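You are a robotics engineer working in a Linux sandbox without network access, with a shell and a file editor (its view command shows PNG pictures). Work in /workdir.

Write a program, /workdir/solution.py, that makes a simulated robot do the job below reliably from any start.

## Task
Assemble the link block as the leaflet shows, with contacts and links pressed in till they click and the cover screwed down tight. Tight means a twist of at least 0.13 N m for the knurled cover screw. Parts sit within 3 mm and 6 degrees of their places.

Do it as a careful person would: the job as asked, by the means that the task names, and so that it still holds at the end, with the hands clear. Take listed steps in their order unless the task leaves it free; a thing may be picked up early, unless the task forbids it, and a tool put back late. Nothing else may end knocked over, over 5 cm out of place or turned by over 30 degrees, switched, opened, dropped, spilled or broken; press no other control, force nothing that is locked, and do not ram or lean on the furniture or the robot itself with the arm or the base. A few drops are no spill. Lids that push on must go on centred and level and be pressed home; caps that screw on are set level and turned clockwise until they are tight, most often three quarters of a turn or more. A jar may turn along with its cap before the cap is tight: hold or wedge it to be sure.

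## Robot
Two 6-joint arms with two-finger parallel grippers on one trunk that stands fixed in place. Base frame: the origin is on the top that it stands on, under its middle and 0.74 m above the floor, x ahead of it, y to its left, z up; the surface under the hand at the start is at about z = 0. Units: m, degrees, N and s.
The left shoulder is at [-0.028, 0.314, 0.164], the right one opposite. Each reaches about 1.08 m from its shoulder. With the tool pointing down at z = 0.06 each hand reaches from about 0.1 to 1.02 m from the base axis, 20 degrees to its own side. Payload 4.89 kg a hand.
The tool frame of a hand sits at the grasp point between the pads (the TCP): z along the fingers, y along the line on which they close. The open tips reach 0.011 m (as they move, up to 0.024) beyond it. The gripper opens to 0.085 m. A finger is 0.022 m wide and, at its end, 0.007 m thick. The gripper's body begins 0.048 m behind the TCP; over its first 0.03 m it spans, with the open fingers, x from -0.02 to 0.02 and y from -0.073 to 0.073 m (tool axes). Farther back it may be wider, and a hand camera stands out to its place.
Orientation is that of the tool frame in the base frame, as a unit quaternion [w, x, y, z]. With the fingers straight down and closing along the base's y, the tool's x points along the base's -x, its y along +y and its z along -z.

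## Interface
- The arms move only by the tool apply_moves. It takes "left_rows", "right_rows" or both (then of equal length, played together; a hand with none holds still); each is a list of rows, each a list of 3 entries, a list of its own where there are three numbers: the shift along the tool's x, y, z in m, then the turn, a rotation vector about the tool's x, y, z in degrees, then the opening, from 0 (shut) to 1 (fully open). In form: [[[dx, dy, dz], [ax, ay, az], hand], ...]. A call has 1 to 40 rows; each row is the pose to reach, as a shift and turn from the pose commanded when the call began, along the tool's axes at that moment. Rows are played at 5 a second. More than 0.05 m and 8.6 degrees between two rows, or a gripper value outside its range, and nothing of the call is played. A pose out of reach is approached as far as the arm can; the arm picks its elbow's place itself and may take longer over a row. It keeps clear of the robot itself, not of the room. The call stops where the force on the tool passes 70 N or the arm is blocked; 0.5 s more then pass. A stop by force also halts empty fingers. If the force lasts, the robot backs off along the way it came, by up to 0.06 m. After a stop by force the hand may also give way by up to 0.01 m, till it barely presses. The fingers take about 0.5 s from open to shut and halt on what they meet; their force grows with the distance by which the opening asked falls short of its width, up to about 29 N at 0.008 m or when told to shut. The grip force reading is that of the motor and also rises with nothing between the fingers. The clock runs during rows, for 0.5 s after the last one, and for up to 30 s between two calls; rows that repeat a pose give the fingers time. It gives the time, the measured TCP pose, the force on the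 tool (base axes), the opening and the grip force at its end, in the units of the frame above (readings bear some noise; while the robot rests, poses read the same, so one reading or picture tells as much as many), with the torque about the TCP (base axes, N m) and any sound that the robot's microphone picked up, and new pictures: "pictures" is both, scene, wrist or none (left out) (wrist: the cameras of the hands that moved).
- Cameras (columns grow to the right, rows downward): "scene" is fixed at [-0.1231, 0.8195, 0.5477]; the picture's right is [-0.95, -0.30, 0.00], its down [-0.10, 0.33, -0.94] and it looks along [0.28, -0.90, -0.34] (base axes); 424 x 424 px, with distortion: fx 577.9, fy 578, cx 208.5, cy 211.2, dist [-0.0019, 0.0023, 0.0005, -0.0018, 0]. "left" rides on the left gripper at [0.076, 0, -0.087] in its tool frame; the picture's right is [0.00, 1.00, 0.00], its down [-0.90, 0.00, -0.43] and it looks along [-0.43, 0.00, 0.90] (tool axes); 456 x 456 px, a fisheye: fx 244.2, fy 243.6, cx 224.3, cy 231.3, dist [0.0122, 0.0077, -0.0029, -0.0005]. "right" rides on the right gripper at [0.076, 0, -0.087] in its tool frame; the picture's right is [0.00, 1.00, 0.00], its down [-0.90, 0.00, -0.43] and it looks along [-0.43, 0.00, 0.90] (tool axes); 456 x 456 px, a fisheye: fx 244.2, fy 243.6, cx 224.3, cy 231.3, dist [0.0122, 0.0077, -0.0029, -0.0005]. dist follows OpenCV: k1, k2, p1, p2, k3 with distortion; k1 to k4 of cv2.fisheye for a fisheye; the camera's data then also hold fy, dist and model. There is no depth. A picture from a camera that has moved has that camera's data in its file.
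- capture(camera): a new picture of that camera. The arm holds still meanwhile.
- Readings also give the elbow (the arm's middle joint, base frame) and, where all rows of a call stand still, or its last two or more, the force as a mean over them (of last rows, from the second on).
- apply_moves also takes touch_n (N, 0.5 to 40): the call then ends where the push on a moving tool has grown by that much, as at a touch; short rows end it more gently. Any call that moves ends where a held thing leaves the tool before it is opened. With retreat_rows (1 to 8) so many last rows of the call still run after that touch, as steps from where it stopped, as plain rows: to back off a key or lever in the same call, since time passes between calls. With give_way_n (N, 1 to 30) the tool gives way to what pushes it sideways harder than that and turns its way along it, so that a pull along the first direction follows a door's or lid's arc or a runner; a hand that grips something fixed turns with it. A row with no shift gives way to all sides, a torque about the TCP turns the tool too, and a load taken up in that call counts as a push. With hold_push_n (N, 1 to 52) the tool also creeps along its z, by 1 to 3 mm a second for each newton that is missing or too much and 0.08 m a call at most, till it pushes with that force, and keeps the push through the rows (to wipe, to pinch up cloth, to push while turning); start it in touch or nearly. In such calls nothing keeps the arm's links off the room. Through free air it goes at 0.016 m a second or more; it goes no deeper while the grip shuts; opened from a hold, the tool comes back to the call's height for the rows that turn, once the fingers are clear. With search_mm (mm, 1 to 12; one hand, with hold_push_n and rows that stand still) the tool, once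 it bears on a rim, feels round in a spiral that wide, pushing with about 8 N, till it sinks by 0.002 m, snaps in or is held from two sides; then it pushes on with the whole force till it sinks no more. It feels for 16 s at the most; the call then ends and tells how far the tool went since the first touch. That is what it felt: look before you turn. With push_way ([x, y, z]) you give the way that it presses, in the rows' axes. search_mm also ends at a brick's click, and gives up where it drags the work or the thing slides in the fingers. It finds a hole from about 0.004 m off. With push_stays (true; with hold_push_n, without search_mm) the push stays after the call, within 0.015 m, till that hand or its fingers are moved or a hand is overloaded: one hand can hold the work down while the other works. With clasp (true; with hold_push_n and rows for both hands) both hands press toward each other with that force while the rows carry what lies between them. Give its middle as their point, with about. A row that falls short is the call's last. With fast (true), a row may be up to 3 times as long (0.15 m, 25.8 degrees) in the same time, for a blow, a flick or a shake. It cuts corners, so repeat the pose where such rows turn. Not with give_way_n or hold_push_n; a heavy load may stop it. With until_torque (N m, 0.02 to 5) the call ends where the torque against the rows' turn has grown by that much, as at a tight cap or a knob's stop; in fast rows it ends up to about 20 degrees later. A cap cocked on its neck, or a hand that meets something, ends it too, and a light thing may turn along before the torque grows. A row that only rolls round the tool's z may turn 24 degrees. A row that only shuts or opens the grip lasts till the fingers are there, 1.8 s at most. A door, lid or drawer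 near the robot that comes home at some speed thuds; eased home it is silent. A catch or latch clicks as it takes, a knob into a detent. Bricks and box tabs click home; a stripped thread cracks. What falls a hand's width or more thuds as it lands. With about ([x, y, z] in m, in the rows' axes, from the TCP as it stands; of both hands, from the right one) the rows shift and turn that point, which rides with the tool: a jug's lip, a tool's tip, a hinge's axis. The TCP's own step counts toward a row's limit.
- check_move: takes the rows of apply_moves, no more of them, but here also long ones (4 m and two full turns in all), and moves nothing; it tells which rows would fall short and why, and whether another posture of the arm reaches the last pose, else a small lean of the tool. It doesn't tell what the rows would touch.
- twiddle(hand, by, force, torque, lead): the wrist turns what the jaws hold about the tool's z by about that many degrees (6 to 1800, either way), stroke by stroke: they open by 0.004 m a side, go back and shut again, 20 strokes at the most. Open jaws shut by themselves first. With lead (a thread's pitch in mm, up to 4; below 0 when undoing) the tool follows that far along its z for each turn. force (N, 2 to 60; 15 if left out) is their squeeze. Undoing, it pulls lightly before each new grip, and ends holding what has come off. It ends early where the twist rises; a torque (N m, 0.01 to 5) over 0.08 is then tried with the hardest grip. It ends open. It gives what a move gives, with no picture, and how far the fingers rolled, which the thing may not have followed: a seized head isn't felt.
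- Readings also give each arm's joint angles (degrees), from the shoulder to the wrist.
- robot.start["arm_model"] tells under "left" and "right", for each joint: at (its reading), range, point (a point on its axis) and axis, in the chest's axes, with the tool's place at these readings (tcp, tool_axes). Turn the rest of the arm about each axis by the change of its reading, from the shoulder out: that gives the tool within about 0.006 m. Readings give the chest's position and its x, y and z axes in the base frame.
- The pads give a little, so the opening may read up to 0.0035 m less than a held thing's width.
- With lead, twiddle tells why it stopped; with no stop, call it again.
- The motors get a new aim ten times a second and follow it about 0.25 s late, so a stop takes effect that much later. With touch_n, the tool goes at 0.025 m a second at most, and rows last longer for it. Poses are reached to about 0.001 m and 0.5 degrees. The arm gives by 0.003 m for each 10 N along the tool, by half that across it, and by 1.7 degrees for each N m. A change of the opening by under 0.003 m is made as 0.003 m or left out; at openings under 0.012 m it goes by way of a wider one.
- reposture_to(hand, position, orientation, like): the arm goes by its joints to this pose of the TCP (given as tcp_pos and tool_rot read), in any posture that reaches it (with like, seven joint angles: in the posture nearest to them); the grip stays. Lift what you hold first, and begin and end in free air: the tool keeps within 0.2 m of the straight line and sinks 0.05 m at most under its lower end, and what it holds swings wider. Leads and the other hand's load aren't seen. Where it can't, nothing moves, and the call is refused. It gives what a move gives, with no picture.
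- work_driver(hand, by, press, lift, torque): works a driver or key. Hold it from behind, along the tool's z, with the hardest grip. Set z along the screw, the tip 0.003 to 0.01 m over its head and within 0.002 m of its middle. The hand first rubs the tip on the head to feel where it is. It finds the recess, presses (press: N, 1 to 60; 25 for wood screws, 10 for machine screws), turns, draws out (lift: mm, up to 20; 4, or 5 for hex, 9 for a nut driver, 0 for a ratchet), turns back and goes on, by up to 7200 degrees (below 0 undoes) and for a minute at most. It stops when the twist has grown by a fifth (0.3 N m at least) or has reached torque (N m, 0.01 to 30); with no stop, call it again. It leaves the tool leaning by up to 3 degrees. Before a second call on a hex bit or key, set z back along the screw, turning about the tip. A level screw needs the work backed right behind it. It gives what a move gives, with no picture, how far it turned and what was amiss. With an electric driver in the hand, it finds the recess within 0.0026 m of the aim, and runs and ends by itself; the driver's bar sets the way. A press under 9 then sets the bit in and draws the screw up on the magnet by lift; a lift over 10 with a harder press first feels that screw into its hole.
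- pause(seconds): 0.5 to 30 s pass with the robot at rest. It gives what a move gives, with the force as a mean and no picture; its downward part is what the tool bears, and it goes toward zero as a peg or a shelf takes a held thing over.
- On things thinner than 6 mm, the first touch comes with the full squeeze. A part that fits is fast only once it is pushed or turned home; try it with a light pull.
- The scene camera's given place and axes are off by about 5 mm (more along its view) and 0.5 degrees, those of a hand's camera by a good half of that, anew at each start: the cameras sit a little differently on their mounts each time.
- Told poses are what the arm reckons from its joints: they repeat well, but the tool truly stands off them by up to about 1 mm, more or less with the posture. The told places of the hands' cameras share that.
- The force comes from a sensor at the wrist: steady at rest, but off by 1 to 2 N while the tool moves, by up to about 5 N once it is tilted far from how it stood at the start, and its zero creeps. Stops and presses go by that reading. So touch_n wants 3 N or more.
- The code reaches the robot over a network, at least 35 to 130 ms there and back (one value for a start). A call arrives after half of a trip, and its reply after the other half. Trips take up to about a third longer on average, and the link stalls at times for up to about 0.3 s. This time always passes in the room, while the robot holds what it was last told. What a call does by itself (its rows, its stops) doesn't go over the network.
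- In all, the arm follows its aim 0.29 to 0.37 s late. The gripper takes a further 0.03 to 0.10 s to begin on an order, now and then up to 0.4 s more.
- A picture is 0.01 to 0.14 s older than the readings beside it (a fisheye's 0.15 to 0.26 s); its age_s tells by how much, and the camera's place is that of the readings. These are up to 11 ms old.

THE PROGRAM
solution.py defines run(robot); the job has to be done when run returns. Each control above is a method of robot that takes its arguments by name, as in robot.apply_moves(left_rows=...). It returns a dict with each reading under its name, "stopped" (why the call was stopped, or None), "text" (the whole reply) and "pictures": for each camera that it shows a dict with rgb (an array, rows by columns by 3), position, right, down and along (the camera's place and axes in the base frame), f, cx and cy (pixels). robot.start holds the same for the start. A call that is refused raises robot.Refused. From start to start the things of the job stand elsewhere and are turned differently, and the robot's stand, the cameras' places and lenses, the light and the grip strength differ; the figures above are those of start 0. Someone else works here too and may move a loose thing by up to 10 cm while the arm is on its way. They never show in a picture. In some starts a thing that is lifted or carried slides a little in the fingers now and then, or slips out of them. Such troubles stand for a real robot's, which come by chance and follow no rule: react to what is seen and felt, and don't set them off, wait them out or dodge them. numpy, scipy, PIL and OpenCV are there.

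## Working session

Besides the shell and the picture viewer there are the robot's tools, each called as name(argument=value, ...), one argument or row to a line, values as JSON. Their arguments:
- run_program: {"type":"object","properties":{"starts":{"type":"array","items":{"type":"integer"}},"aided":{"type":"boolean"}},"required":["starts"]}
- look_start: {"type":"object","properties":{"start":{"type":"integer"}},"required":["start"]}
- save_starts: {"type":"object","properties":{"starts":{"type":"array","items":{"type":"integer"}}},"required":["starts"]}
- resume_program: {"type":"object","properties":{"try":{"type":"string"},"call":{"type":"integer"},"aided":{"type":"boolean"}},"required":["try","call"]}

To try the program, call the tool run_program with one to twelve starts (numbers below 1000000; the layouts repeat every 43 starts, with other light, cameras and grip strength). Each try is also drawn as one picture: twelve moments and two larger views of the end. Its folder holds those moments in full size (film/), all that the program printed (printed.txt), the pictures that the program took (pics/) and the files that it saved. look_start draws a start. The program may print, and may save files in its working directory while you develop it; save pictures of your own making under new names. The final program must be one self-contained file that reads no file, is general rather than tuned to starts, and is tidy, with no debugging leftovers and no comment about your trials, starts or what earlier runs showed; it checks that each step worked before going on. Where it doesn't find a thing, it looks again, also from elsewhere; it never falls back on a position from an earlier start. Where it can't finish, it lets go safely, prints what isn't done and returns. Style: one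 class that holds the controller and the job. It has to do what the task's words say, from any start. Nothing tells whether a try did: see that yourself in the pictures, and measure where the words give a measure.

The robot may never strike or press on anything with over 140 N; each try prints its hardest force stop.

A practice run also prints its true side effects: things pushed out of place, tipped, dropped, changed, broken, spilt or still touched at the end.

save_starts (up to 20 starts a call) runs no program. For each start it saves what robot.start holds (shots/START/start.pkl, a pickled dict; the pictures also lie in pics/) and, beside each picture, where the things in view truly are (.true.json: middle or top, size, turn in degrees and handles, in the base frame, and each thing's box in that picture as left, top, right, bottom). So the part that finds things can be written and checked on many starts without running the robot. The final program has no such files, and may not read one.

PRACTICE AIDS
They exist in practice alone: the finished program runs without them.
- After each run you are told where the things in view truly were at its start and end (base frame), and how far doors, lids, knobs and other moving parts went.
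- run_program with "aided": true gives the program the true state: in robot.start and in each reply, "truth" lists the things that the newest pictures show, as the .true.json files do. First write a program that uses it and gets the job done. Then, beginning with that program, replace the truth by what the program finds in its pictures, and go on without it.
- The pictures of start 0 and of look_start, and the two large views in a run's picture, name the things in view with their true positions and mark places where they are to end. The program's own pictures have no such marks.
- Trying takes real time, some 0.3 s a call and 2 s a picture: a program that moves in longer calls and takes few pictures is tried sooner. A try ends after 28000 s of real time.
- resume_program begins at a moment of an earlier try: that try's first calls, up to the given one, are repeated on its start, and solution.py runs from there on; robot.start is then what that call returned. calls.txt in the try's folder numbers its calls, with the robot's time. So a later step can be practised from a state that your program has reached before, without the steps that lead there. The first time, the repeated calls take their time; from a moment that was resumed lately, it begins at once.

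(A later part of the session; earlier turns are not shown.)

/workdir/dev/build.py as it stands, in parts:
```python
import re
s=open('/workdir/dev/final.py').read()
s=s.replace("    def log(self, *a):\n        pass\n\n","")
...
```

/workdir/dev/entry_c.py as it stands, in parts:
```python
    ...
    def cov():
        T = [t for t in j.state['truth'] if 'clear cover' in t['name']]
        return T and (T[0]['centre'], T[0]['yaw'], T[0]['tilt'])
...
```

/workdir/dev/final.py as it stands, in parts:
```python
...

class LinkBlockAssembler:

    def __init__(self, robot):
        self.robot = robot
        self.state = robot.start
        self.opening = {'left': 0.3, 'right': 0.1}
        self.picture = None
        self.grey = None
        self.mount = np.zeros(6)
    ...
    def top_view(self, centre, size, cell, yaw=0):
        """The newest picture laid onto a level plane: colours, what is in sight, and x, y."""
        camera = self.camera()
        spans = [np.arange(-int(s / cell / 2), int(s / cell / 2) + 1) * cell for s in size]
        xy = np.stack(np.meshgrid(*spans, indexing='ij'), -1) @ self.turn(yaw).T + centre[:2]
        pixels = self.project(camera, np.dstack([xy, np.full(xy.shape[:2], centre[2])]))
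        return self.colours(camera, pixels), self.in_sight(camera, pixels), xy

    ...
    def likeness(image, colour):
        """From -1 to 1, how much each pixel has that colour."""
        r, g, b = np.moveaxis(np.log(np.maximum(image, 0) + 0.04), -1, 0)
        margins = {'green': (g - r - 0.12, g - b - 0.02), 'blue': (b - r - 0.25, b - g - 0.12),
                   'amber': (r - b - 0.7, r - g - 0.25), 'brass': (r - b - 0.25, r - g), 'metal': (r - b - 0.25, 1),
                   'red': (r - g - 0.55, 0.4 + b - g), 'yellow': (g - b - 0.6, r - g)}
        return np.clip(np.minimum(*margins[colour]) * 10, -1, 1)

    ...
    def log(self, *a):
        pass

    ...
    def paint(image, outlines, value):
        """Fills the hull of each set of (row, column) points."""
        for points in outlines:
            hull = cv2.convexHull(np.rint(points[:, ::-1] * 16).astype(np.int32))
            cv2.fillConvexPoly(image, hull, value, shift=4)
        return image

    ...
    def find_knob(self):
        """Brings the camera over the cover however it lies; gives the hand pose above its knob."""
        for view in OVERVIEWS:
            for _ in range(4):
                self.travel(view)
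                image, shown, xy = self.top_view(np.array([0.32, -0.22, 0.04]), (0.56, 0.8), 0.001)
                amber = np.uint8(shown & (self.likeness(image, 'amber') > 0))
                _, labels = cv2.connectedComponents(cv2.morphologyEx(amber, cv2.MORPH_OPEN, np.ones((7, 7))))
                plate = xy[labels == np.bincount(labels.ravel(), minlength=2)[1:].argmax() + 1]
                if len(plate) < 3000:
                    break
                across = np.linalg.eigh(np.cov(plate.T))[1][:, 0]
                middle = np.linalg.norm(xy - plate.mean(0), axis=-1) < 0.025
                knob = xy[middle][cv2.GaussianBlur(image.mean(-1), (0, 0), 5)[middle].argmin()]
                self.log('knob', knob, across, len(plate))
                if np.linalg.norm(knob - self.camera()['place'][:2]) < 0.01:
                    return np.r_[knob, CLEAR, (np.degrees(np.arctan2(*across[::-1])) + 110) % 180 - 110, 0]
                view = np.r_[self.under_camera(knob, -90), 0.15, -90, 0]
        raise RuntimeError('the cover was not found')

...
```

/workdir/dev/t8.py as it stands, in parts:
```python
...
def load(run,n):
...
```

resume_program(
  try="047_start86",
  call=229,
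  aided=true,
)

```text
start 86: the program ran to its end; ended at 588 s after 85 calls; force stops 0; side effects: none; picture: runs/049_start86/film.png
truly, at the start (base frame, m): blue contact base middle [0.354, -0.233, 0.036], turned -84.0 degrees; white phase barrier middle [0.342, -0.389, 0.027], turned -101.0 degrees; white phase barrier middle [0.334, -0.431, 0.027], turned -101.0 degrees; amber clear cover middle [0.189, -0.229, 0.032], turned -113.0 degrees; heavy fork contact middle [0.24, 0.028, 0.024], turned -71.0 degrees; heavy fork contact middle [0.22, -0.035, 0.024], turned -129.0 degrees; heavy fork contact middle [0.298, 0.01, 0.024], turned -97.0 degrees; heavy fork contact middle [0.278, -0.053, 0.024], turned -80.0 degrees; heavy fork contact middle [0.355, -0.009, 0.024], turned -86.0 degrees; heavy fork contact middle [0.335, -0.072, 0.024], turned -66.0 degrees; red blade link middle [0.233, -0.416, 0.023], turned -101.0 degrees; yellow blade link middle [0.225, -0.461, 0.023], turned -101.0 degrees; blue blade link middle [0.242, -0.37, 0.023], turned -101.0 degrees; knurled cover screw middle [0.3, -0.473, 0.018], turned 29.0 degrees; knurled cover screw middle [0.353, -0.483, 0.018], turned 50.0 degrees; green kit board middle [0.286, -0.426, 0.008], turned -101.0 degrees
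truly, at the end (base frame, m): blue contact base middle [0.353, -0.229, 0.036], turned -84.0 degrees; white phase barrier middle [0.351, -0.211, 0.046], turned -84.0 degrees; white phase barrier middle [0.355, -0.249, 0.046], turned -84.0 degrees; amber clear cover middle [0.422, -0.224, 0.024], turned -85.0 degrees; heavy fork contact middle [0.335, -0.272, 0.031], turned -83.0 degrees; heavy fork contact middle [0.379, -0.267, 0.031], turned -84.0 degrees; heavy fork contact middle [0.331, -0.232, 0.031], turned -83.0 degrees; heavy fork contact middle [0.375, -0.227, 0.031], turned -83.0 degrees; heavy fork contact middle [0.327, -0.192, 0.031], turned -84.0 degrees; heavy fork contact middle [0.371, -0.187, 0.031], turned -84.0 degrees; red blade link middle [0.349, -0.19, 0.05], turned -84.0 degrees; yellow blade link middle [0.353, -0.229, 0.05], turned -84.0 degrees; blue blade link middle [0.357, -0.269, 0.05], turned -84.0 degrees; knurled cover screw middle [0.299, -0.473, 0.018], turned 29.0 degrees; green kit board middle [0.189, -0.229, 0.011], turned -113.0 degrees; green kit board middle [0.288, -0.022, 0.008], turned -108.0 degrees
drop 0.49 ([0.266, -0.226, 0.014], -81.0, 9) The cover needs another go: DROP.
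  -> ([0.353, -0.229, 0.079], -84.0, 0) 53
drop 1.08 ([0.422, -0.224, 0.024], -85.0, 38) The cover needs another go: DROP.
e_cover()
    ~~~~~~~~~~~~~~~~~~~^^
  File "solution.py", line 1143, in retrieve_cover
    self.travel(self.find_knob(), look=False)
                ~~~~~~~~~~~~~~^^
  File "solution.py", line 1138, in find_knob
    raise RuntimeError('the cover was not found')
RuntimeError: the cover was not found
```

```bash
cd /workdir && grep -n "knob\|CASE" runs/049_start86/log.txt | cut -c1-200; python3 - <<'EOF'
import pickle,glob,numpy as np
from PIL import Image
fs=sorted(glob.glob('/workdir/runs/049_start86/p_*.pkl'))[-4:]
print(fs)
Image.fromarray(np.hstack([pickle.load(open(f,'rb'))['pic']['rgb'] for f in fs])).save('/workdir/v/a.png')
EOF
```

```text
14:   >> CASE 0.491 ([0.266, -0.226, 0.014], -81.0, 9)
15:#12 t442.8 move<travel<find_knob [ 359.6 -199.9  230.5] F [ 0.1  0.4 -0.4] o 0.0384 0.1  
16:   >> knob [ 0.268 -0.223] [-0.9874 -0.158 ] 6217.
17:#13 t446.6 move<travel<find_knob [ 267.9 -298.7  150. ] F [-0.1  0.6  0.4] o 0.0384 0.  
18:   >> knob [ 0.267 -0.224] [-0.9873 -0.1591] 5878.
68:#54 t525.6 move<travel<find_knob [ 359.5 -200.2  229.7] F [ 0.5 -0.3 -0.3] o 0.0381 0.1  
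69:   >> knob [ 0.365 -0.232] [-0.9942 -0.108 ] 10312.
70:#55 t529.4 move<travel<find_knob [ 365.1 -307.7  150.1] F [-0.1  0.2  0.6] o 0.0381 0.1  
71:   >> knob [ 0.351 -0.23 ] [-0.9962 -0.0868] 10822.
72:#56 t530.9 move<travel<find_knob [ 350.5 -306.2  149.8] F [0.7 0.1 0.1] o 0.0381 0.  
73:   >> knob [ 0.355 -0.23 ] [-0.9952 -0.0983] 11057.
103:   >> CASE 1.0831 ([0.422, -0.224, 0.024], -85.0, 38)
104:#82 t580.2 move<travel<find_knob [ 359.8 -199.9  229.9] F [0.6 0.  0.1] o 0.0384 0.  
105:#83 t582.2 move<travel<find_knob [340.4 -79.8 279.9] F [-0.2 -0.7 -0.1] o 0.0384 0.1  
106:#84 t584.5 move<travel<find_knob [ 340.  -299.7  239.4] F [-0.1 -0.1 -0.2] o 0.0384 0.  
107:#85 t588.3 move<travel<find_knob [ 240.  -199.6  300. ] F [-0.1 -0.4 -0.4] o 0.0384 0.1  
119:    self.travel(self.find_knob(), look=False)
121:  File "solution.py", line 1138, in find_knob
['/workdir/runs/049_start86/p_082.pkl', '/workdir/runs/049_start86/p_083.pkl', '/workdir/runs/049_start86/p_084.pkl', '/workdir/runs/049_start86/p_085.pkl']
```

View /workdir/v/a.png

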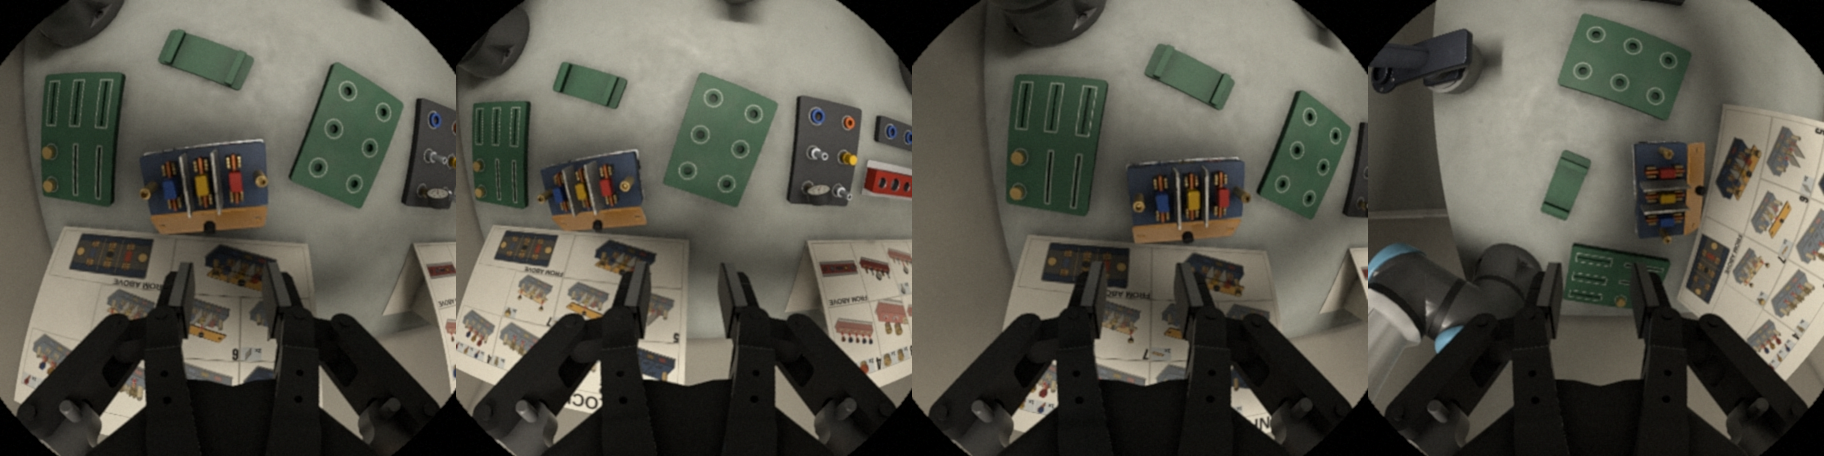

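```bash
cd /workdir && python3 - <<'EOF'
s=open('dev/final.py').read()
def rep(a,b):
    global s
    assert s.count(a)==1,a
    s=s.replace(a,b)
i=s.index("                image, shown, xy = self.top_view(np.array([0.32, -0.22, 0.04]), (0.56, 0.8), 0.001)"); k=s.index("                self.log('knob'")
s=s[:i]+'''                image, shown, xy = self.top_view(np.array([0.3, -0.25, 0.04]), (0.44, 0.6), 0.001)
                amber = np.uint8(shown & (self.likeness(image, 'amber') > 0))
                _, labels = cv2.connectedComponents(cv2.morphologyEx(amber, cv2.MORPH_OPEN, np.ones((5, 5))))
                plate = labels == np.bincount(labels.ravel(), minlength=2)[1:].argmax() + 1
                if plate.sum() < 1200:
                    break
                plate = self.paint(np.zeros_like(amber), [np.argwhere(plate)], 1) > 0
                across = np.linalg.eigh(np.cov(xy[plate].T))[1][:, 0]
                middle = np.linalg.norm(xy - xy[plate].mean(0), axis=-1) < 0.025
                darkness = cv2.GaussianBlur(np.clip(0.5 - image[..., 0], 0, 0.25) * plate, (0, 0), 5)
                knob = xy[middle][darkness[middle].argmax()]
'''+s[k:]
rep("self.log('knob', knob, across, len(plate))","self.log('knob', knob, across, plate.sum())")
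open('dev/final.py','w').write(s)
import pickle,glob,numpy as np,cv2,sys
from PIL import Image
ns={}; exec(s,ns); J=ns['LinkBlockAssembler']; tiles=[]
for n in (12,13,54,55,56,82,83,84,85):
    p=pickle.load(open(f'runs/049_start86/p_{n:03d}.pkl','rb')); j=J.__new__(J); j.picture=p['pic']; j.mount=p['mount']; j.grey=p['grey']
    image, shown, xy = j.top_view(np.array([0.3, -0.25, 0.04]), (0.44, 0.6), 0.001)
    amber = np.uint8(shown & (j.likeness(image, 'amber') > 0))
    _, labels = cv2.connectedComponents(cv2.morphologyEx(amber, cv2.MORPH_OPEN, np.ones((5, 5))))
    print(n,sorted(np.bincount(labels.ravel())[1:])[-3:],[(t['centre'],t['yaw']) for t in p['r']['truth'] if 'clear' in t['name']])
    r,g,b=np.moveaxis(np.log(np.maximum(image,0)+0.04),-1,0)
    im=np.uint8(np.clip(image*150,0,255)); im[amber>0,2]=255; tiles.append(im)
    c=[t['centre'] for t in p['r']['truth'] if 'clear' in t['name']][0]; i=np.linalg.norm(xy-np.array(c[:2])-[0,0.04],axis=-1)<0.008
    print('    colour',image[i].mean(0).round(2),(r-b)[i].mean().round(2),(r-g)[i].mean().round(2), 'knob',image[np.linalg.norm(xy-np.array(c[:2]),axis=-1)<0.004].mean(0).round(2))
Image.fromarray(np.vstack([np.hstack(tiles[i:i+3]) for i in (0,3,6)])).save('v/a.png')
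EOF
```

```text
12 [np.int64(197), np.int64(432), np.int64(6279)] [([0.266, -0.226, 0.014], -81.0)]
    colour [1.04 0.73 0.31] 1.11 0.34 knob [0.32 0.3  0.3 ]
13 [np.int64(198), np.int64(787), np.int64(5973)] [([0.266, -0.226, 0.014], -81.0)]
    colour [1.01 0.71 0.31] 1.1 0.34 knob [0.29 0.29 0.3 ]
54 [np.int64(10328)] [([0.353, -0.229, 0.079], -84.0)]
    colour [1.12 0.77 0.35] 1.07 0.36 knob [0.89 0.64 0.31]
55 [np.int64(189), np.int64(195), np.int64(10849)] [([0.353, -0.229, 0.079], -84.0)]
    colour [1.07 0.74 0.34] 1.07 0.35 knob [0.37 0.38 0.39]
56 [np.int64(180), np.int64(317), np.int64(11107)] [([0.353, -0.229, 0.079], -84.0)]
    colour [1.08 0.74 0.33] 1.09 0.35 knob [0.34 0.34 0.36]
82 [np.int64(160), np.int64(503), np.int64(663)] [([0.422, -0.224, 0.024], -85.0)]
    colour [0.55 0.47 0.38] 0.28 0.11 knob [0.14 0.14 0.12]
83 [np.int64(154), np.int64(631), np.int64(1020)] [([0.422, -0.224, 0.024], -85.0)]
    colour [0.66 0.55 0.44] 0.35 0.14 knob [0.29 0.26 0.22]
84 [np.int64(130), np.int64(202), np.int64(577)] [([0.422, -0.224, 0.024], -85.0)]
    colour [0.72 0.67 0.63] 0.12 0.05 knob [0.18 0.17 0.17]
85 [np.int64(196), np.int64(629), np.int64(696)] [([0.422, -0.224, 0.024], -85.0)]
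    colour [0.55 0.49 0.42] 0.21 0.08 knob [0.19 0.17 0.17]
```

View /workdir/v/a.png

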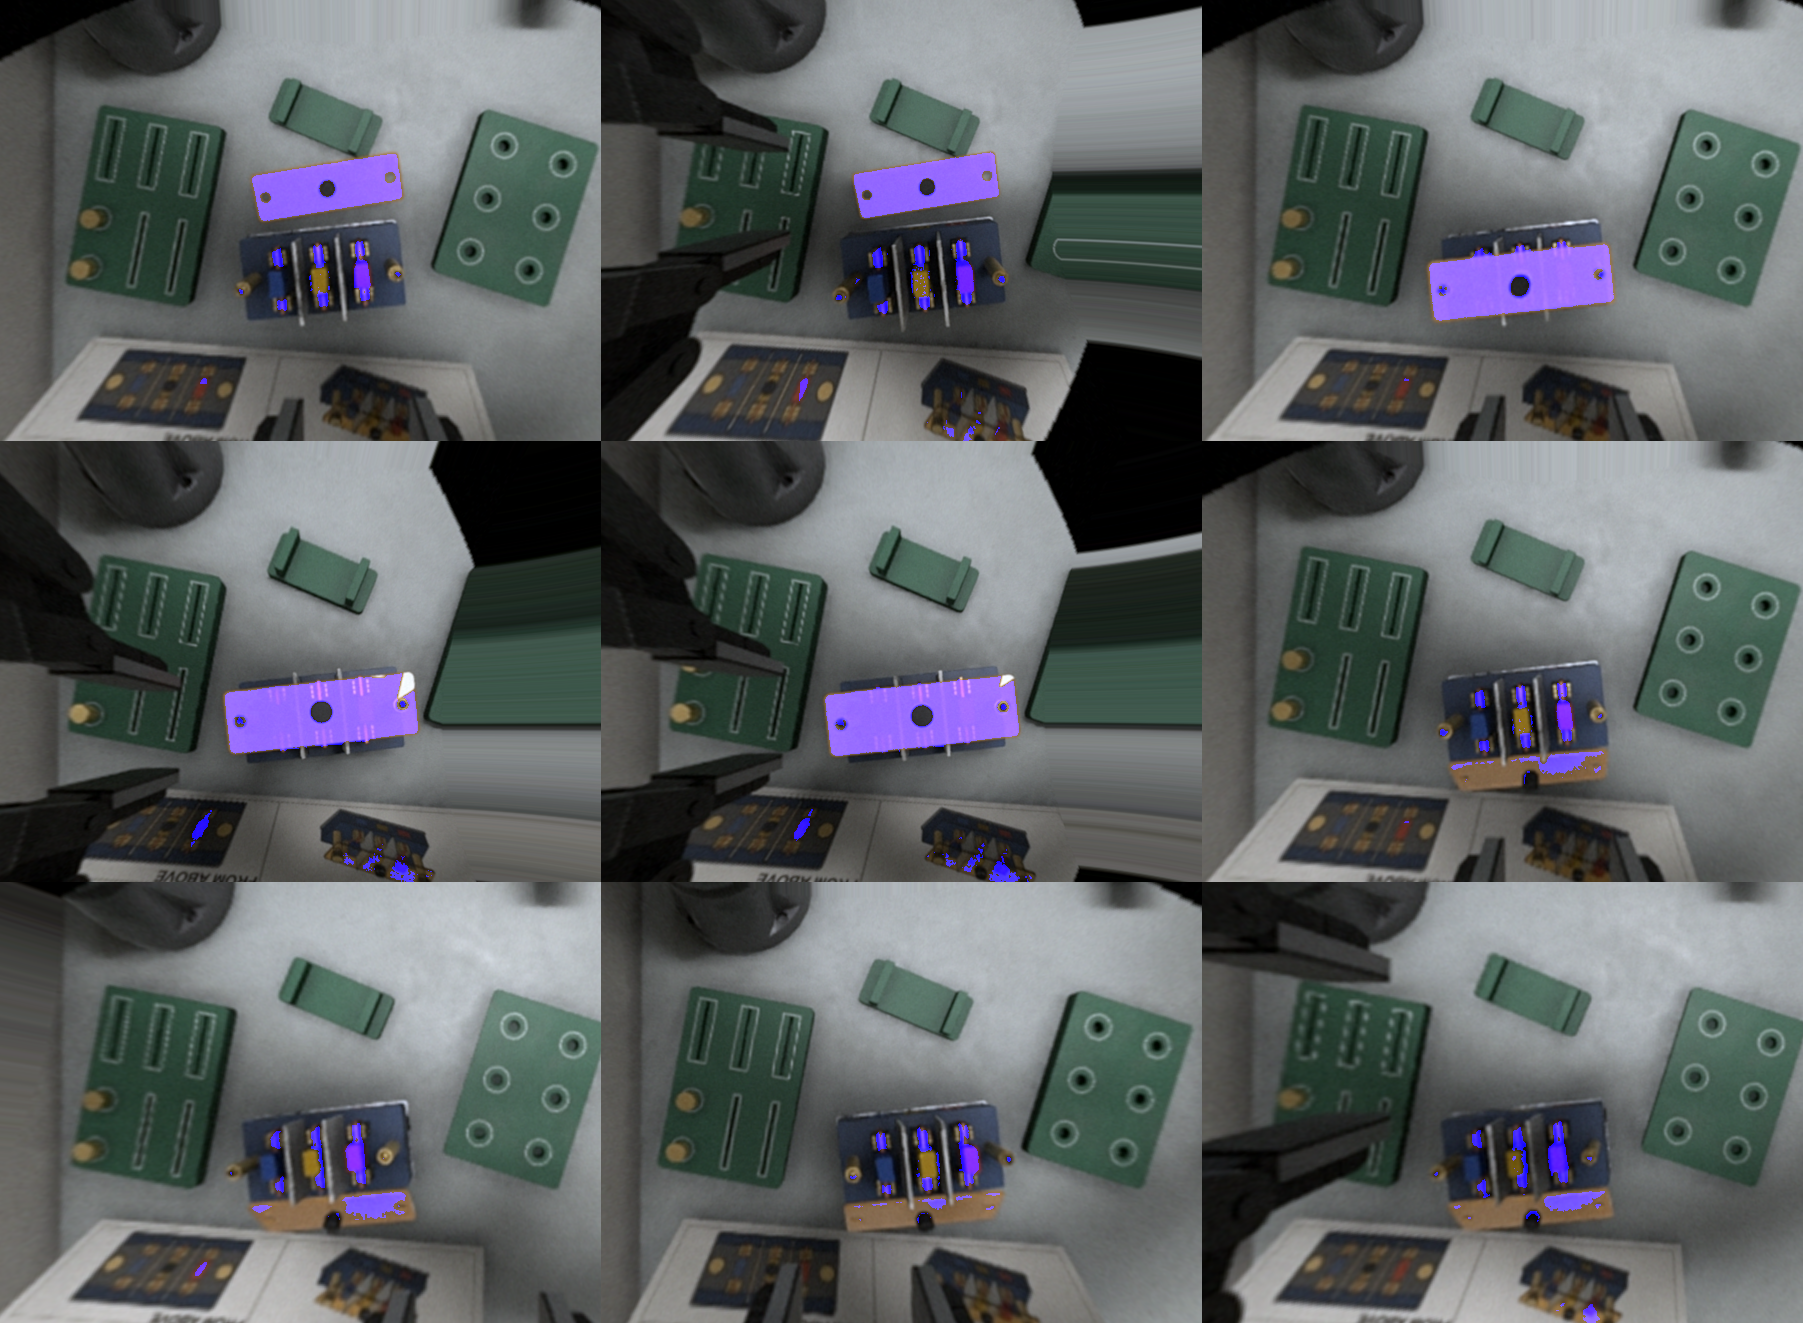

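```bash
cd /workdir && ls && ls dev && wc -l dev/final.py && sed -n 1,330p dev/final.py
```

```text
dev
pics
runs
shots
solution.py
start0
tools
v
barr.py
barr2.py
barr3.py
build.py
cal.pkl
entry1.py
entry2.py
entry3.py
entry_b.py
entry_c.py
entry_drop.py
entry_r.py
entry_t.py
final.py
final_v1.py
final_v2.py
final_v3a.py
final_v4.py
held.py
leaf.py
lib.py
moved.py
rec.py
solution_tidy_v1.py
srch.py
sum.py
t1.py
t2.py
t3.py
t4.py
t5.py
t6.py
t7.py
t8.py
tail.py
vis.py
1244 dev/final.py
"""Assembles the link block: contacts, links, barriers, cover and cover screws.

The left arm does the work and finds everything with its wrist camera; the right
arm is folded out of its way. A thing's pose is (x, y, z, yaw), its frame has x
pointing away from the robot, and a hand pose is (x, y, z, yaw, lean) of the
point between the fingertips. Units are m, N and degrees.
"""
from itertools import product
from types import SimpleNamespace

import cv2
import numpy as np
from scipy.optimize import least_squares, linear_sum_assignment
from scipy.spatial.transform import Rotation

TIP = 0.0238                                  # fingertips beyond the TCP
CAMERA = np.array([0.076, 0, -0.087 - TIP])   # wrist camera from the fingertips, tool axes
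CLEAR = 0.125                                 # fingertip height that clears all the work
HUB = np.array([0.27, -0.2, 0.15])            # free air over the middle of the kit
SLIDE = 0.014                                 # how far a part may have slid down in the fingers
FINE = 0.0006                                 # cell of the maps in which a loose part is measured

# The kit: places on the base and on the two trays.
SOCKETS = [(x, y) for x in (0.022, -0.022) for y in (0.04, 0, -0.04)]   # back row first
PHASES = {'red': (0, 0.04), 'yellow': (0, 0), 'blue': (0, -0.04)}
GROOVES = [(0, 0.02), (0, -0.02)]
POSTS = [(0, 0.07), (0, -0.07)]
CONTACT_HOLES = [(x, y) for y in (-0.033, 0.033) for x in (0.06, 0, -0.06)]
LINK_SLOTS = [(-0.0526, y) for y in (0.046, 0, -0.046)]
BARRIER_SLOTS = [(0.0497, 0.046), (0.0497, 0.0038)]
SCREW_HOLES = [(0.0235, -0.0442), (0.0776, -0.0442)]

# Shapes, as solids stacked on the z axis: size in x and y, bottom, top, and whether it is round.
SHAPES = {'contact': [(0.012, 0.012, 0, 0.018, 1), (0.013, 0.0165, 0.018, 0.04, 0)],
          'link': [(0.064, 0.003, 0, 0.015, 0), (0.024, 0.014, 0.013, 0.03, 0)],
          'barrier': [(0.076, 0.003, 0, 0.042, 0)],
          'screw': [(0.006, 0.006, 0, 0.009, 1), (0.014, 0.014, 0.009, 0.0125, 1), (0.02, 0.02, 0.0125, 0.0235, 1)],
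          'post': [(0.0135, 0.0135, 0.033, 0.073, 1)],
          'base': [(0.084, 0.164, 0, 0.033, 0)],
          'cover': [(0.054, 0.164, 0.022, 0.026, 0), (0.018, 0.018, 0.026, 0.041, 1)],
          'stand': [(0.06, 0.125, 0, 0.022, 0)],
          'right arm': [(0.155, 0.155, 0, 0.12, 1)],
          'contact tray': [(0.186, 0.130, 0, 0.016, 0)],
          'link tray': [(0.201, 0.136, 0, 0.016, 0)]}
TRAY_TOP = 0.016
COVER_RISE = 0.047   # from its stand to the posts
# How high the foot of each kind of part stands in its tray and in the block.
FEET = {'contact': (0.004, 0.011), 'link': (0.008, 0.035), 'barrier': (0.006, 0.025), 'screw': (0.006, 0.0625)}
# Ways to hold each kind: the line on which the fingers close, the width, the stretch
# of z that they may touch, and the size across.
X, Y, Z = np.eye(3)
HOLDS = {'contact': [(X, 0.013, 0.018, 0.04, 0.022), (Y, 0.0165, 0.018, 0.04, 0.022), (Z, 0.04, 0.02, 0.02, 0.016),
                     (X, 0.012, 0, 0.018, 0.018), (Y, 0.012, 0, 0.018, 0.018)],
         'link': [(X, 0.024, 0.015, 0.03, 0.017), (Y, 0.014, 0.015, 0.03, 0.024), (X, 0.064, 0, 0.015, 0.015),
                  (Z, 0.03, 0.015, 0.015, 0.024)],
         'barrier': [(X, 0.076, 0, 0.042, 0.02), (Y, 0.003, 0.025, 0.042, 0.025), (Z, 0.042, 0.021, 0.021, 0.022)],
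         'screw': [(Z, 0.0235, 0.012, 0.012, 0.014)]
         + [(X * np.cos(angle) + Y * np.sin(angle), *hold) for angle in np.radians((0, 45, 90, 135))
            for hold in ((0.02, 0.0125, 0.0235, 0.014), (0.006, 0, 0.009, 0.006))]}

# Colour, outline and height by which each thing is first picked out, and the widest gap in its colour.
OUTLINES = {'base': ('blue', (0.084, 0.164), 0.033, 0.048),
            'contact tray': ('green', (0.186, 0.130), 0.012, 0.008),
            'link tray': ('green', (0.201, 0.136), 0.012, 0.008),
            'cover': ('amber', (0.054, 0.164), 0.026, 0.028)}
OVERVIEWS = [(0.36, -0.2, 0.23, 0, 0), (0.34, -0.08, 0.28, 0, 0),
             (0.34, -0.3, 0.24, 0, 0), (0.24, -0.2, 0.3, -90, 0)]

# Kinds of model edge, the mix of colours in which each one brightens outward, and
# whether it shows on a thing's near side (1), its far side (-1) or on both (0).
RIM, BROW, FOOT, HOLE, LINE, WARM_RIM, WARM_FOOT, KNOB = range(8)
CHANNELS = np.array([[0.33] * 3, [-0.6] * 3] + [[0.33] * 3] * 3 + [[-0.7, 0, 0.7]] * 2 + [[0.7, 0, -0.7]])
SIDES = np.array([-1, 1, 1, 0, 0, -1, 1, -1])


class LinkBlockAssembler:

    def __init__(self, robot):
        self.robot = robot
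        self.state = robot.start
        self.opening = {'left': 0.3, 'right': 0.1}
        self.picture = None
        self.grey = None
        self.mount = np.zeros(6)
        self.level = 0.0
        self.wall = None
        self.models = self.edge_models()
        self.shoulders = {hand: robot.start['arm_model'][hand]['point'][0][:2] for hand in self.opening}
        self.poses = {'right arm': np.r_[self.shoulders['right'], 0, 0]}
        self.raised = dict.fromkeys(OUTLINES, 0.0)
        self.clicked = False
        self.popped = False
        self.held = None
        self.parts = [SimpleNamespace(kind=kind, tray=tray, slot=slot, place=place, fitted=False, misses=[])
                      for kind, tray, slots, places in (('contact', 'contact tray', CONTACT_HOLES, SOCKETS),
                                                        ('link', 'link tray', LINK_SLOTS, PHASES.values()),
                                                        ('barrier', 'link tray', BARRIER_SLOTS, GROOVES),
                                                        ('screw', 'link tray', SCREW_HOLES, POSTS))
                      for slot, place in zip(slots, places)]
        self.random = np.random.default_rng(0)
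        self.aim = {hand: self.tool(hand) for hand in self.opening}

    # ---------------------------------------------------------------- motion

    @staticmethod
    def attitude(yaw, lean):
        """Tool axes; a positive lean tips the wrist toward the camera's side."""
        return Rotation.from_euler('ZY', [yaw, 180 - lean], degrees=True).as_matrix()

    @staticmethod
    def turn(yaw):
        c, s = np.cos(np.radians(yaw)), np.sin(np.radians(yaw))
        return np.array([[c, -s], [s, c]])

    def tool(self, hand='left'):
        w, x, y, z = self.state[hand + '_tool_rot']
        return np.array(self.state[hand + '_tcp_pos']), Rotation.from_quat([x, y, z, w]).as_matrix()

    def here(self, hand='left'):
        tcp, axes = self.tool(hand)
        yaw = (np.degrees(np.arctan2(-axes[0, 1], axes[1, 1])) + 225) % 360 - 225
        return np.r_[tcp + axes[:, 2] * TIP, yaw, -np.degrees(np.arcsin(axes[2, 0]))]

    def rows(self, path, opening, hand='left'):
        tcp, axes = self.aim[hand]
        rows = []
        for pose in path:
            goal = self.attitude(*pose[3:])
            shift = axes.T @ (pose[:3] - goal[:, 2] * TIP - tcp)
            swing = Rotation.from_matrix(axes.T @ goal).as_rotvec(degrees=True)
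            rows.append([shift.tolist(), swing.tolist(), opening])
        return rows

    @staticmethod
    def line(start, goal, step, swing):
        way = np.asarray(goal) - start
        count = int(max(np.linalg.norm(way[:3]) / step, np.linalg.norm(way[3:]) / swing)) + 1
        return [start + way * (i + 1) / count for i in range(count)]

    def note(self, reply):
        self.state = reply
        self.picture = reply.get('pictures', {}).get('left')
        for line in reply['text'].split('\n'):
            if line.startswith('heard'):
                self.clicked = 'pop' not in line and (self.clicked or 'snap' in line)
                self.popped = self.popped or 'pop' in line
        return reply['stopped']

    def play(self, rows, hand='left', **options):
        """Plays rows and keeps track of the pose that the arm was last told."""
        stopped = self.note(self.robot.apply_moves(**{hand + '_rows': rows}, **options))
        (tcp, axes), (real_tcp, real_axes) = self.aim[hand], self.tool(hand)
        way = axes @ rows[-1][0]
        if stopped and "row's line" in stopped:
            self.aim[hand] = tcp + way * ((real_tcp - tcp) @ way) / (way @ way), axes
        elif stopped or 'hold_push_n' in options or 'out of reach' in self.state['text']:
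            self.aim[hand] = real_tcp, real_axes
        else:
            tcp, axes = tcp + way, axes @ Rotation.from_rotvec(rows[-1][1], degrees=True).as_matrix()
            share = 0.25 if np.linalg.norm(way) > 0.005 and 'touch_n' not in options else 0
            self.aim[hand] = (tcp + share * (real_tcp - tcp),
                              Rotation.from_matrix(np.stack([axes, real_axes])).mean([1 - share, share]).as_matrix())
        if self.held and ('left the tool' in (stopped or '') or self.state['left_opening'] < 0.0015):
            self.held = None
            raise LookupError('it slipped out of the fingers')
        return stopped

    def move(self, goal, look=False, step=0.045, hand='left'):
        """Goes to a hand pose through free air."""
        path = self.line(self.here(hand), goal, step, 8)
        while path:
            part, path = path[:20], path[20:]
            rest = [] if path else part[-1:] * (3 if look else 1)
            options = {'pictures': 'wrist'} if look and not path else {}
            stopped = self.play(self.rows(part + rest, self.opening[hand], hand), hand, **options)
            if stopped and 'left the tool' in stopped:
                path = self.line(self.here(hand), goal, step, 8)
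            elif stopped:
                raise RuntimeError(f'the {hand} arm was stopped: {stopped}')

    def rise(self, height=CLEAR):
        pose = self.here()
        if pose[2] < height - 0.004:
            pose[2] = height
            self.move(pose, step=0.02)

    def travel(self, goal, look=True, height=CLEAR):
        """Goes up, across and down to a hand pose."""
        goal = np.array(goal, float)
        if np.abs(self.here() - goal)[:2].max() > 0.006 or np.abs(self.here() - goal)[3:].max() > 4:
            self.rise(height)
            if goal[2] < height - 0.004:
                self.move(np.r_[goal[:2], height, goal[3:]])
        self.move(goal, look)

    def feel(self, shift, force, step=0.004):
        """Shifts the hand until it meets that force; tells whether it did."""
        way = self.aim['left'][1].T @ shift
        count = min(int(np.linalg.norm(way) / step) + 1, 38)
        rows = [[(way * min(i + 1, count) / count).tolist(), [0, 0, 0], self.opening['left']]
                for i in range(count + 1)]
        return bool(self.play(rows, touch_n=force))

    def lower(self, height, force, step=0.004):
        return self.feel([0, 0, height - self.here()[2]], force, step)

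    def fingers(self, opening):
        self.opening['left'] = opening
        self.play([[[0, 0, 0], [0, 0, 0], opening]] * 2)
        return self.state['left_opening']

    def reaches(self, *poses):
        """Whether the hand can go through these poses, all within half a turn, with the fingers as they now are."""
        start, path = self.here(), []
        for pose in poses:
            path += self.line(start, pose, 0.1, 45)
            start = path[-1]
        return 'every row is in reach' in self.robot.check_move(left_rows=self.rows(path, self.opening['left']))['text']

    # ---------------------------------------------------------------- vision

    @staticmethod
    def edge_models():
        """Edge points of each thing: x, y, z, outward normal and kind."""
        def box(centre, size, z, kind, margin=0.0025, pitch=0.004):
            points = []
            for axis in (0, 1):
                half = size[1 - axis] / 2 - margin
                for t in np.linspace(-half, half, int(2 * half / pitch) + 2) if half > 0 else ():
                    for normal in np.eye(2)[[axis, axis]] * [[1], [-1]]:
                        points.append([*(centre + normal * size[axis] / 2 + t * normal[::-1]), z, *normal, kind])
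            return points

        def ring(centre, diameter, z, kind):
            angles = np.linspace(0, 2 * np.pi, 20, endpoint=False)
            return [[*(centre + n * diameter / 2), z, *n, kind] for n in np.c_[np.cos(angles), np.sin(angles)]]

        def tray(size):
            return box((0, 0), size, 0.016, RIM, 0.008, 0.006) + box((0, 0), size, 0, FOOT, 0.008, 0.006)

        models = {
            'base': [box((0, 0), (0.0839, 0.1637), 0.033, kind, 0.005) for kind in (RIM, BROW)]
            + [ring(at, 0.006, 0.073, HOLE) + ring(at, 0.0135, 0.069, WARM_RIM) for at in POSTS]
            + [box(at, (0.0147, 0.018), 0.033, HOLE, 0.003) for at in SOCKETS]
            + [box(at, (0.077, 0.0048), 0.033, HOLE, 0.003, 0.005) for at in GROOVES],
            'contact tray': [tray((0.1858, 0.130))] + [ring(at, 0.0265, 0.016, LINE) for at in CONTACT_HOLES],
            'link tray': [tray((0.2012, 0.136))]
            + [box(at, (0.0686, 0.0186), 0.016, LINE) for at in LINK_SLOTS]
            + [box(at, (0.0809, 0.0078), 0.016, LINE, pitch=0.006) for at in BARRIER_SLOTS]
            + [ring(at, 0.0245, 0.016, LINE) for at in SCREW_HOLES],
            'cover': [box((0, 0), (0.0537, 0.1637), 0.026, WARM_RIM, 0.006),
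                      box((0, 0), (0.0537, 0.1637), 0.022, WARM_FOOT, 0.006), ring((0, 0), 0.018, 0.041, KNOB)]}
        return {name: np.vstack(parts) for name, parts in models.items()}

    def camera(self, picture=None, mount=None):
        """A picture with the camera's place corrected for how it sits on its mount."""
        picture = picture or self.picture
        mount = self.mount if mount is None else mount
        u, _, v = np.linalg.svd(np.stack([picture['right'], picture['down'], picture['along']], 1))
        return dict(picture, place=picture['position'] + u @ v @ mount[:3],
                    axes=u @ v @ Rotation.from_rotvec(mount[3:], degrees=True).as_matrix())

    @staticmethod
    def project(camera, points):
        x, y, z = np.moveaxis((points - camera['place']) @ camera['axes'], -1, 0)
        radius = np.hypot(x, y) + 1e-12
        angle = np.arctan2(radius, z)
        scale = angle * np.polyval([*camera['dist'][3::-1], 1], angle ** 2) / radius
        return np.stack([camera['cx'] + camera['f'] * x * scale, camera['cy'] + camera['fy'] * y * scale], -1)

    @staticmethod
    def in_sight(camera, pixels):
        """Whether pixels lie in the image circle and above the fingers."""
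        u, v = pixels[..., 0] - camera['cx'], pixels[..., 1] - camera['cy']
        return (np.hypot(u, v) < 255) & (np.abs(u) < 220) & (v > -227) & (v < 21)

    def colours(self, camera, pixels):
        """Colours at these pixels, with the bench as (1, 1, 1)."""
        pixels = pixels.astype(np.float32)
        return cv2.remap(camera['rgb'].astype(np.float32), pixels[..., 0], pixels[..., 1], cv2.INTER_CUBIC,
                         borderMode=cv2.BORDER_REPLICATE) / (1 if self.grey is None else self.grey)

    def top_view(self, centre, size, cell, yaw=0):
        """The newest picture laid onto a level plane: colours, what is in sight, and x, y."""
        camera = self.camera()
        spans = [np.arange(-int(s / cell / 2), int(s / cell / 2) + 1) * cell for s in size]
        xy = np.stack(np.meshgrid(*spans, indexing='ij'), -1) @ self.turn(yaw).T + centre[:2]
        pixels = self.project(camera, np.dstack([xy, np.full(xy.shape[:2], centre[2])]))
        return self.colours(camera, pixels), self.in_sight(camera, pixels), xy

    @staticmethod
    def likeness(image, colour):
        """From -1 to 1, how much each pixel has that colour."""
        r, g, b = np.moveaxis(np.log(np.maximum(image, 0) + 0.04), -1, 0)
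        margins = {'green': (g - r - 0.12, g - b - 0.02), 'blue': (b - r - 0.25, b - g - 0.12),
                   'amber': (r - b - 0.7, r - g - 0.25), 'brass': (r - b - 0.25, r - g), 'metal': (r - b - 0.25, 1),
                   'red': (r - g - 0.55, 0.4 + b - g), 'yellow': (g - b - 0.6, r - g)}
        return np.clip(np.minimum(*margins[colour]) * 10, -1, 1)

    def rectangles(self, score, size, cell, border, count):
        """The best places (row, column, yaw, score) for a rectangle with a clear border."""
        reach = int((np.hypot(*size) / 2 + border) / cell) + 2
        grid = np.stack(np.meshgrid(*[np.arange(-reach, reach + 1) * cell] * 2, indexing='ij'), -1)
        yaws, maps = np.arange(-90, 90, 3), []
        for yaw in yaws:
            gap = (np.abs(grid @ self.turn(yaw)) - np.array(size) / 2).max(-1)
            inside = np.clip(0.5 - gap / cell, 0, 1)
            kernel = inside * (1 + (gap > -border)) - (1 - inside) * (gap < border)
            maps.append(cv2.filter2D(score.astype(np.float32), -1, (kernel / np.abs(kernel).sum()).astype(np.float32),
                                     borderType=cv2.BORDER_CONSTANT))
        best, which, places = np.max(maps, 0), np.argmax(maps, 0), []
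        for _ in range(count):
            i, j = np.unravel_index(best.argmax(), best.shape)
            places.append((i, j, yaws[which[i, j]], best[i, j]))
            cv2.circle(best, (int(j), int(i)), int(0.7 * min(size) / cell), -1, -1)
        return places

    def placed(self, model, pose):
        return np.c_[model[:, :2] @ self.turn(pose[3]).T, model[:, 2]] + pose[:3]

    def profiles(self, camera, model, pose, reach):
        """Edge strength across each visible model point, in quarter pixels out to reach."""
        points = self.placed(model, pose)
        outward = np.c_[model[:, 3:5] @ self.turn(pose[3]).T, np.zeros(len(model))]
        pixels, kind = self.project(camera, points), model[:, 5].astype(int)
        facing = ((camera['place'] - points) * outward).sum(1) > 0
        shown = self.in_sight(camera, pixels) & (SIDES[kind] != np.where(facing, -1, 1))
        if shown.sum() < 25:
            return None
        points, outward, pixels, kind = points[shown], outward[shown], pixels[shown], kind[shown]
```

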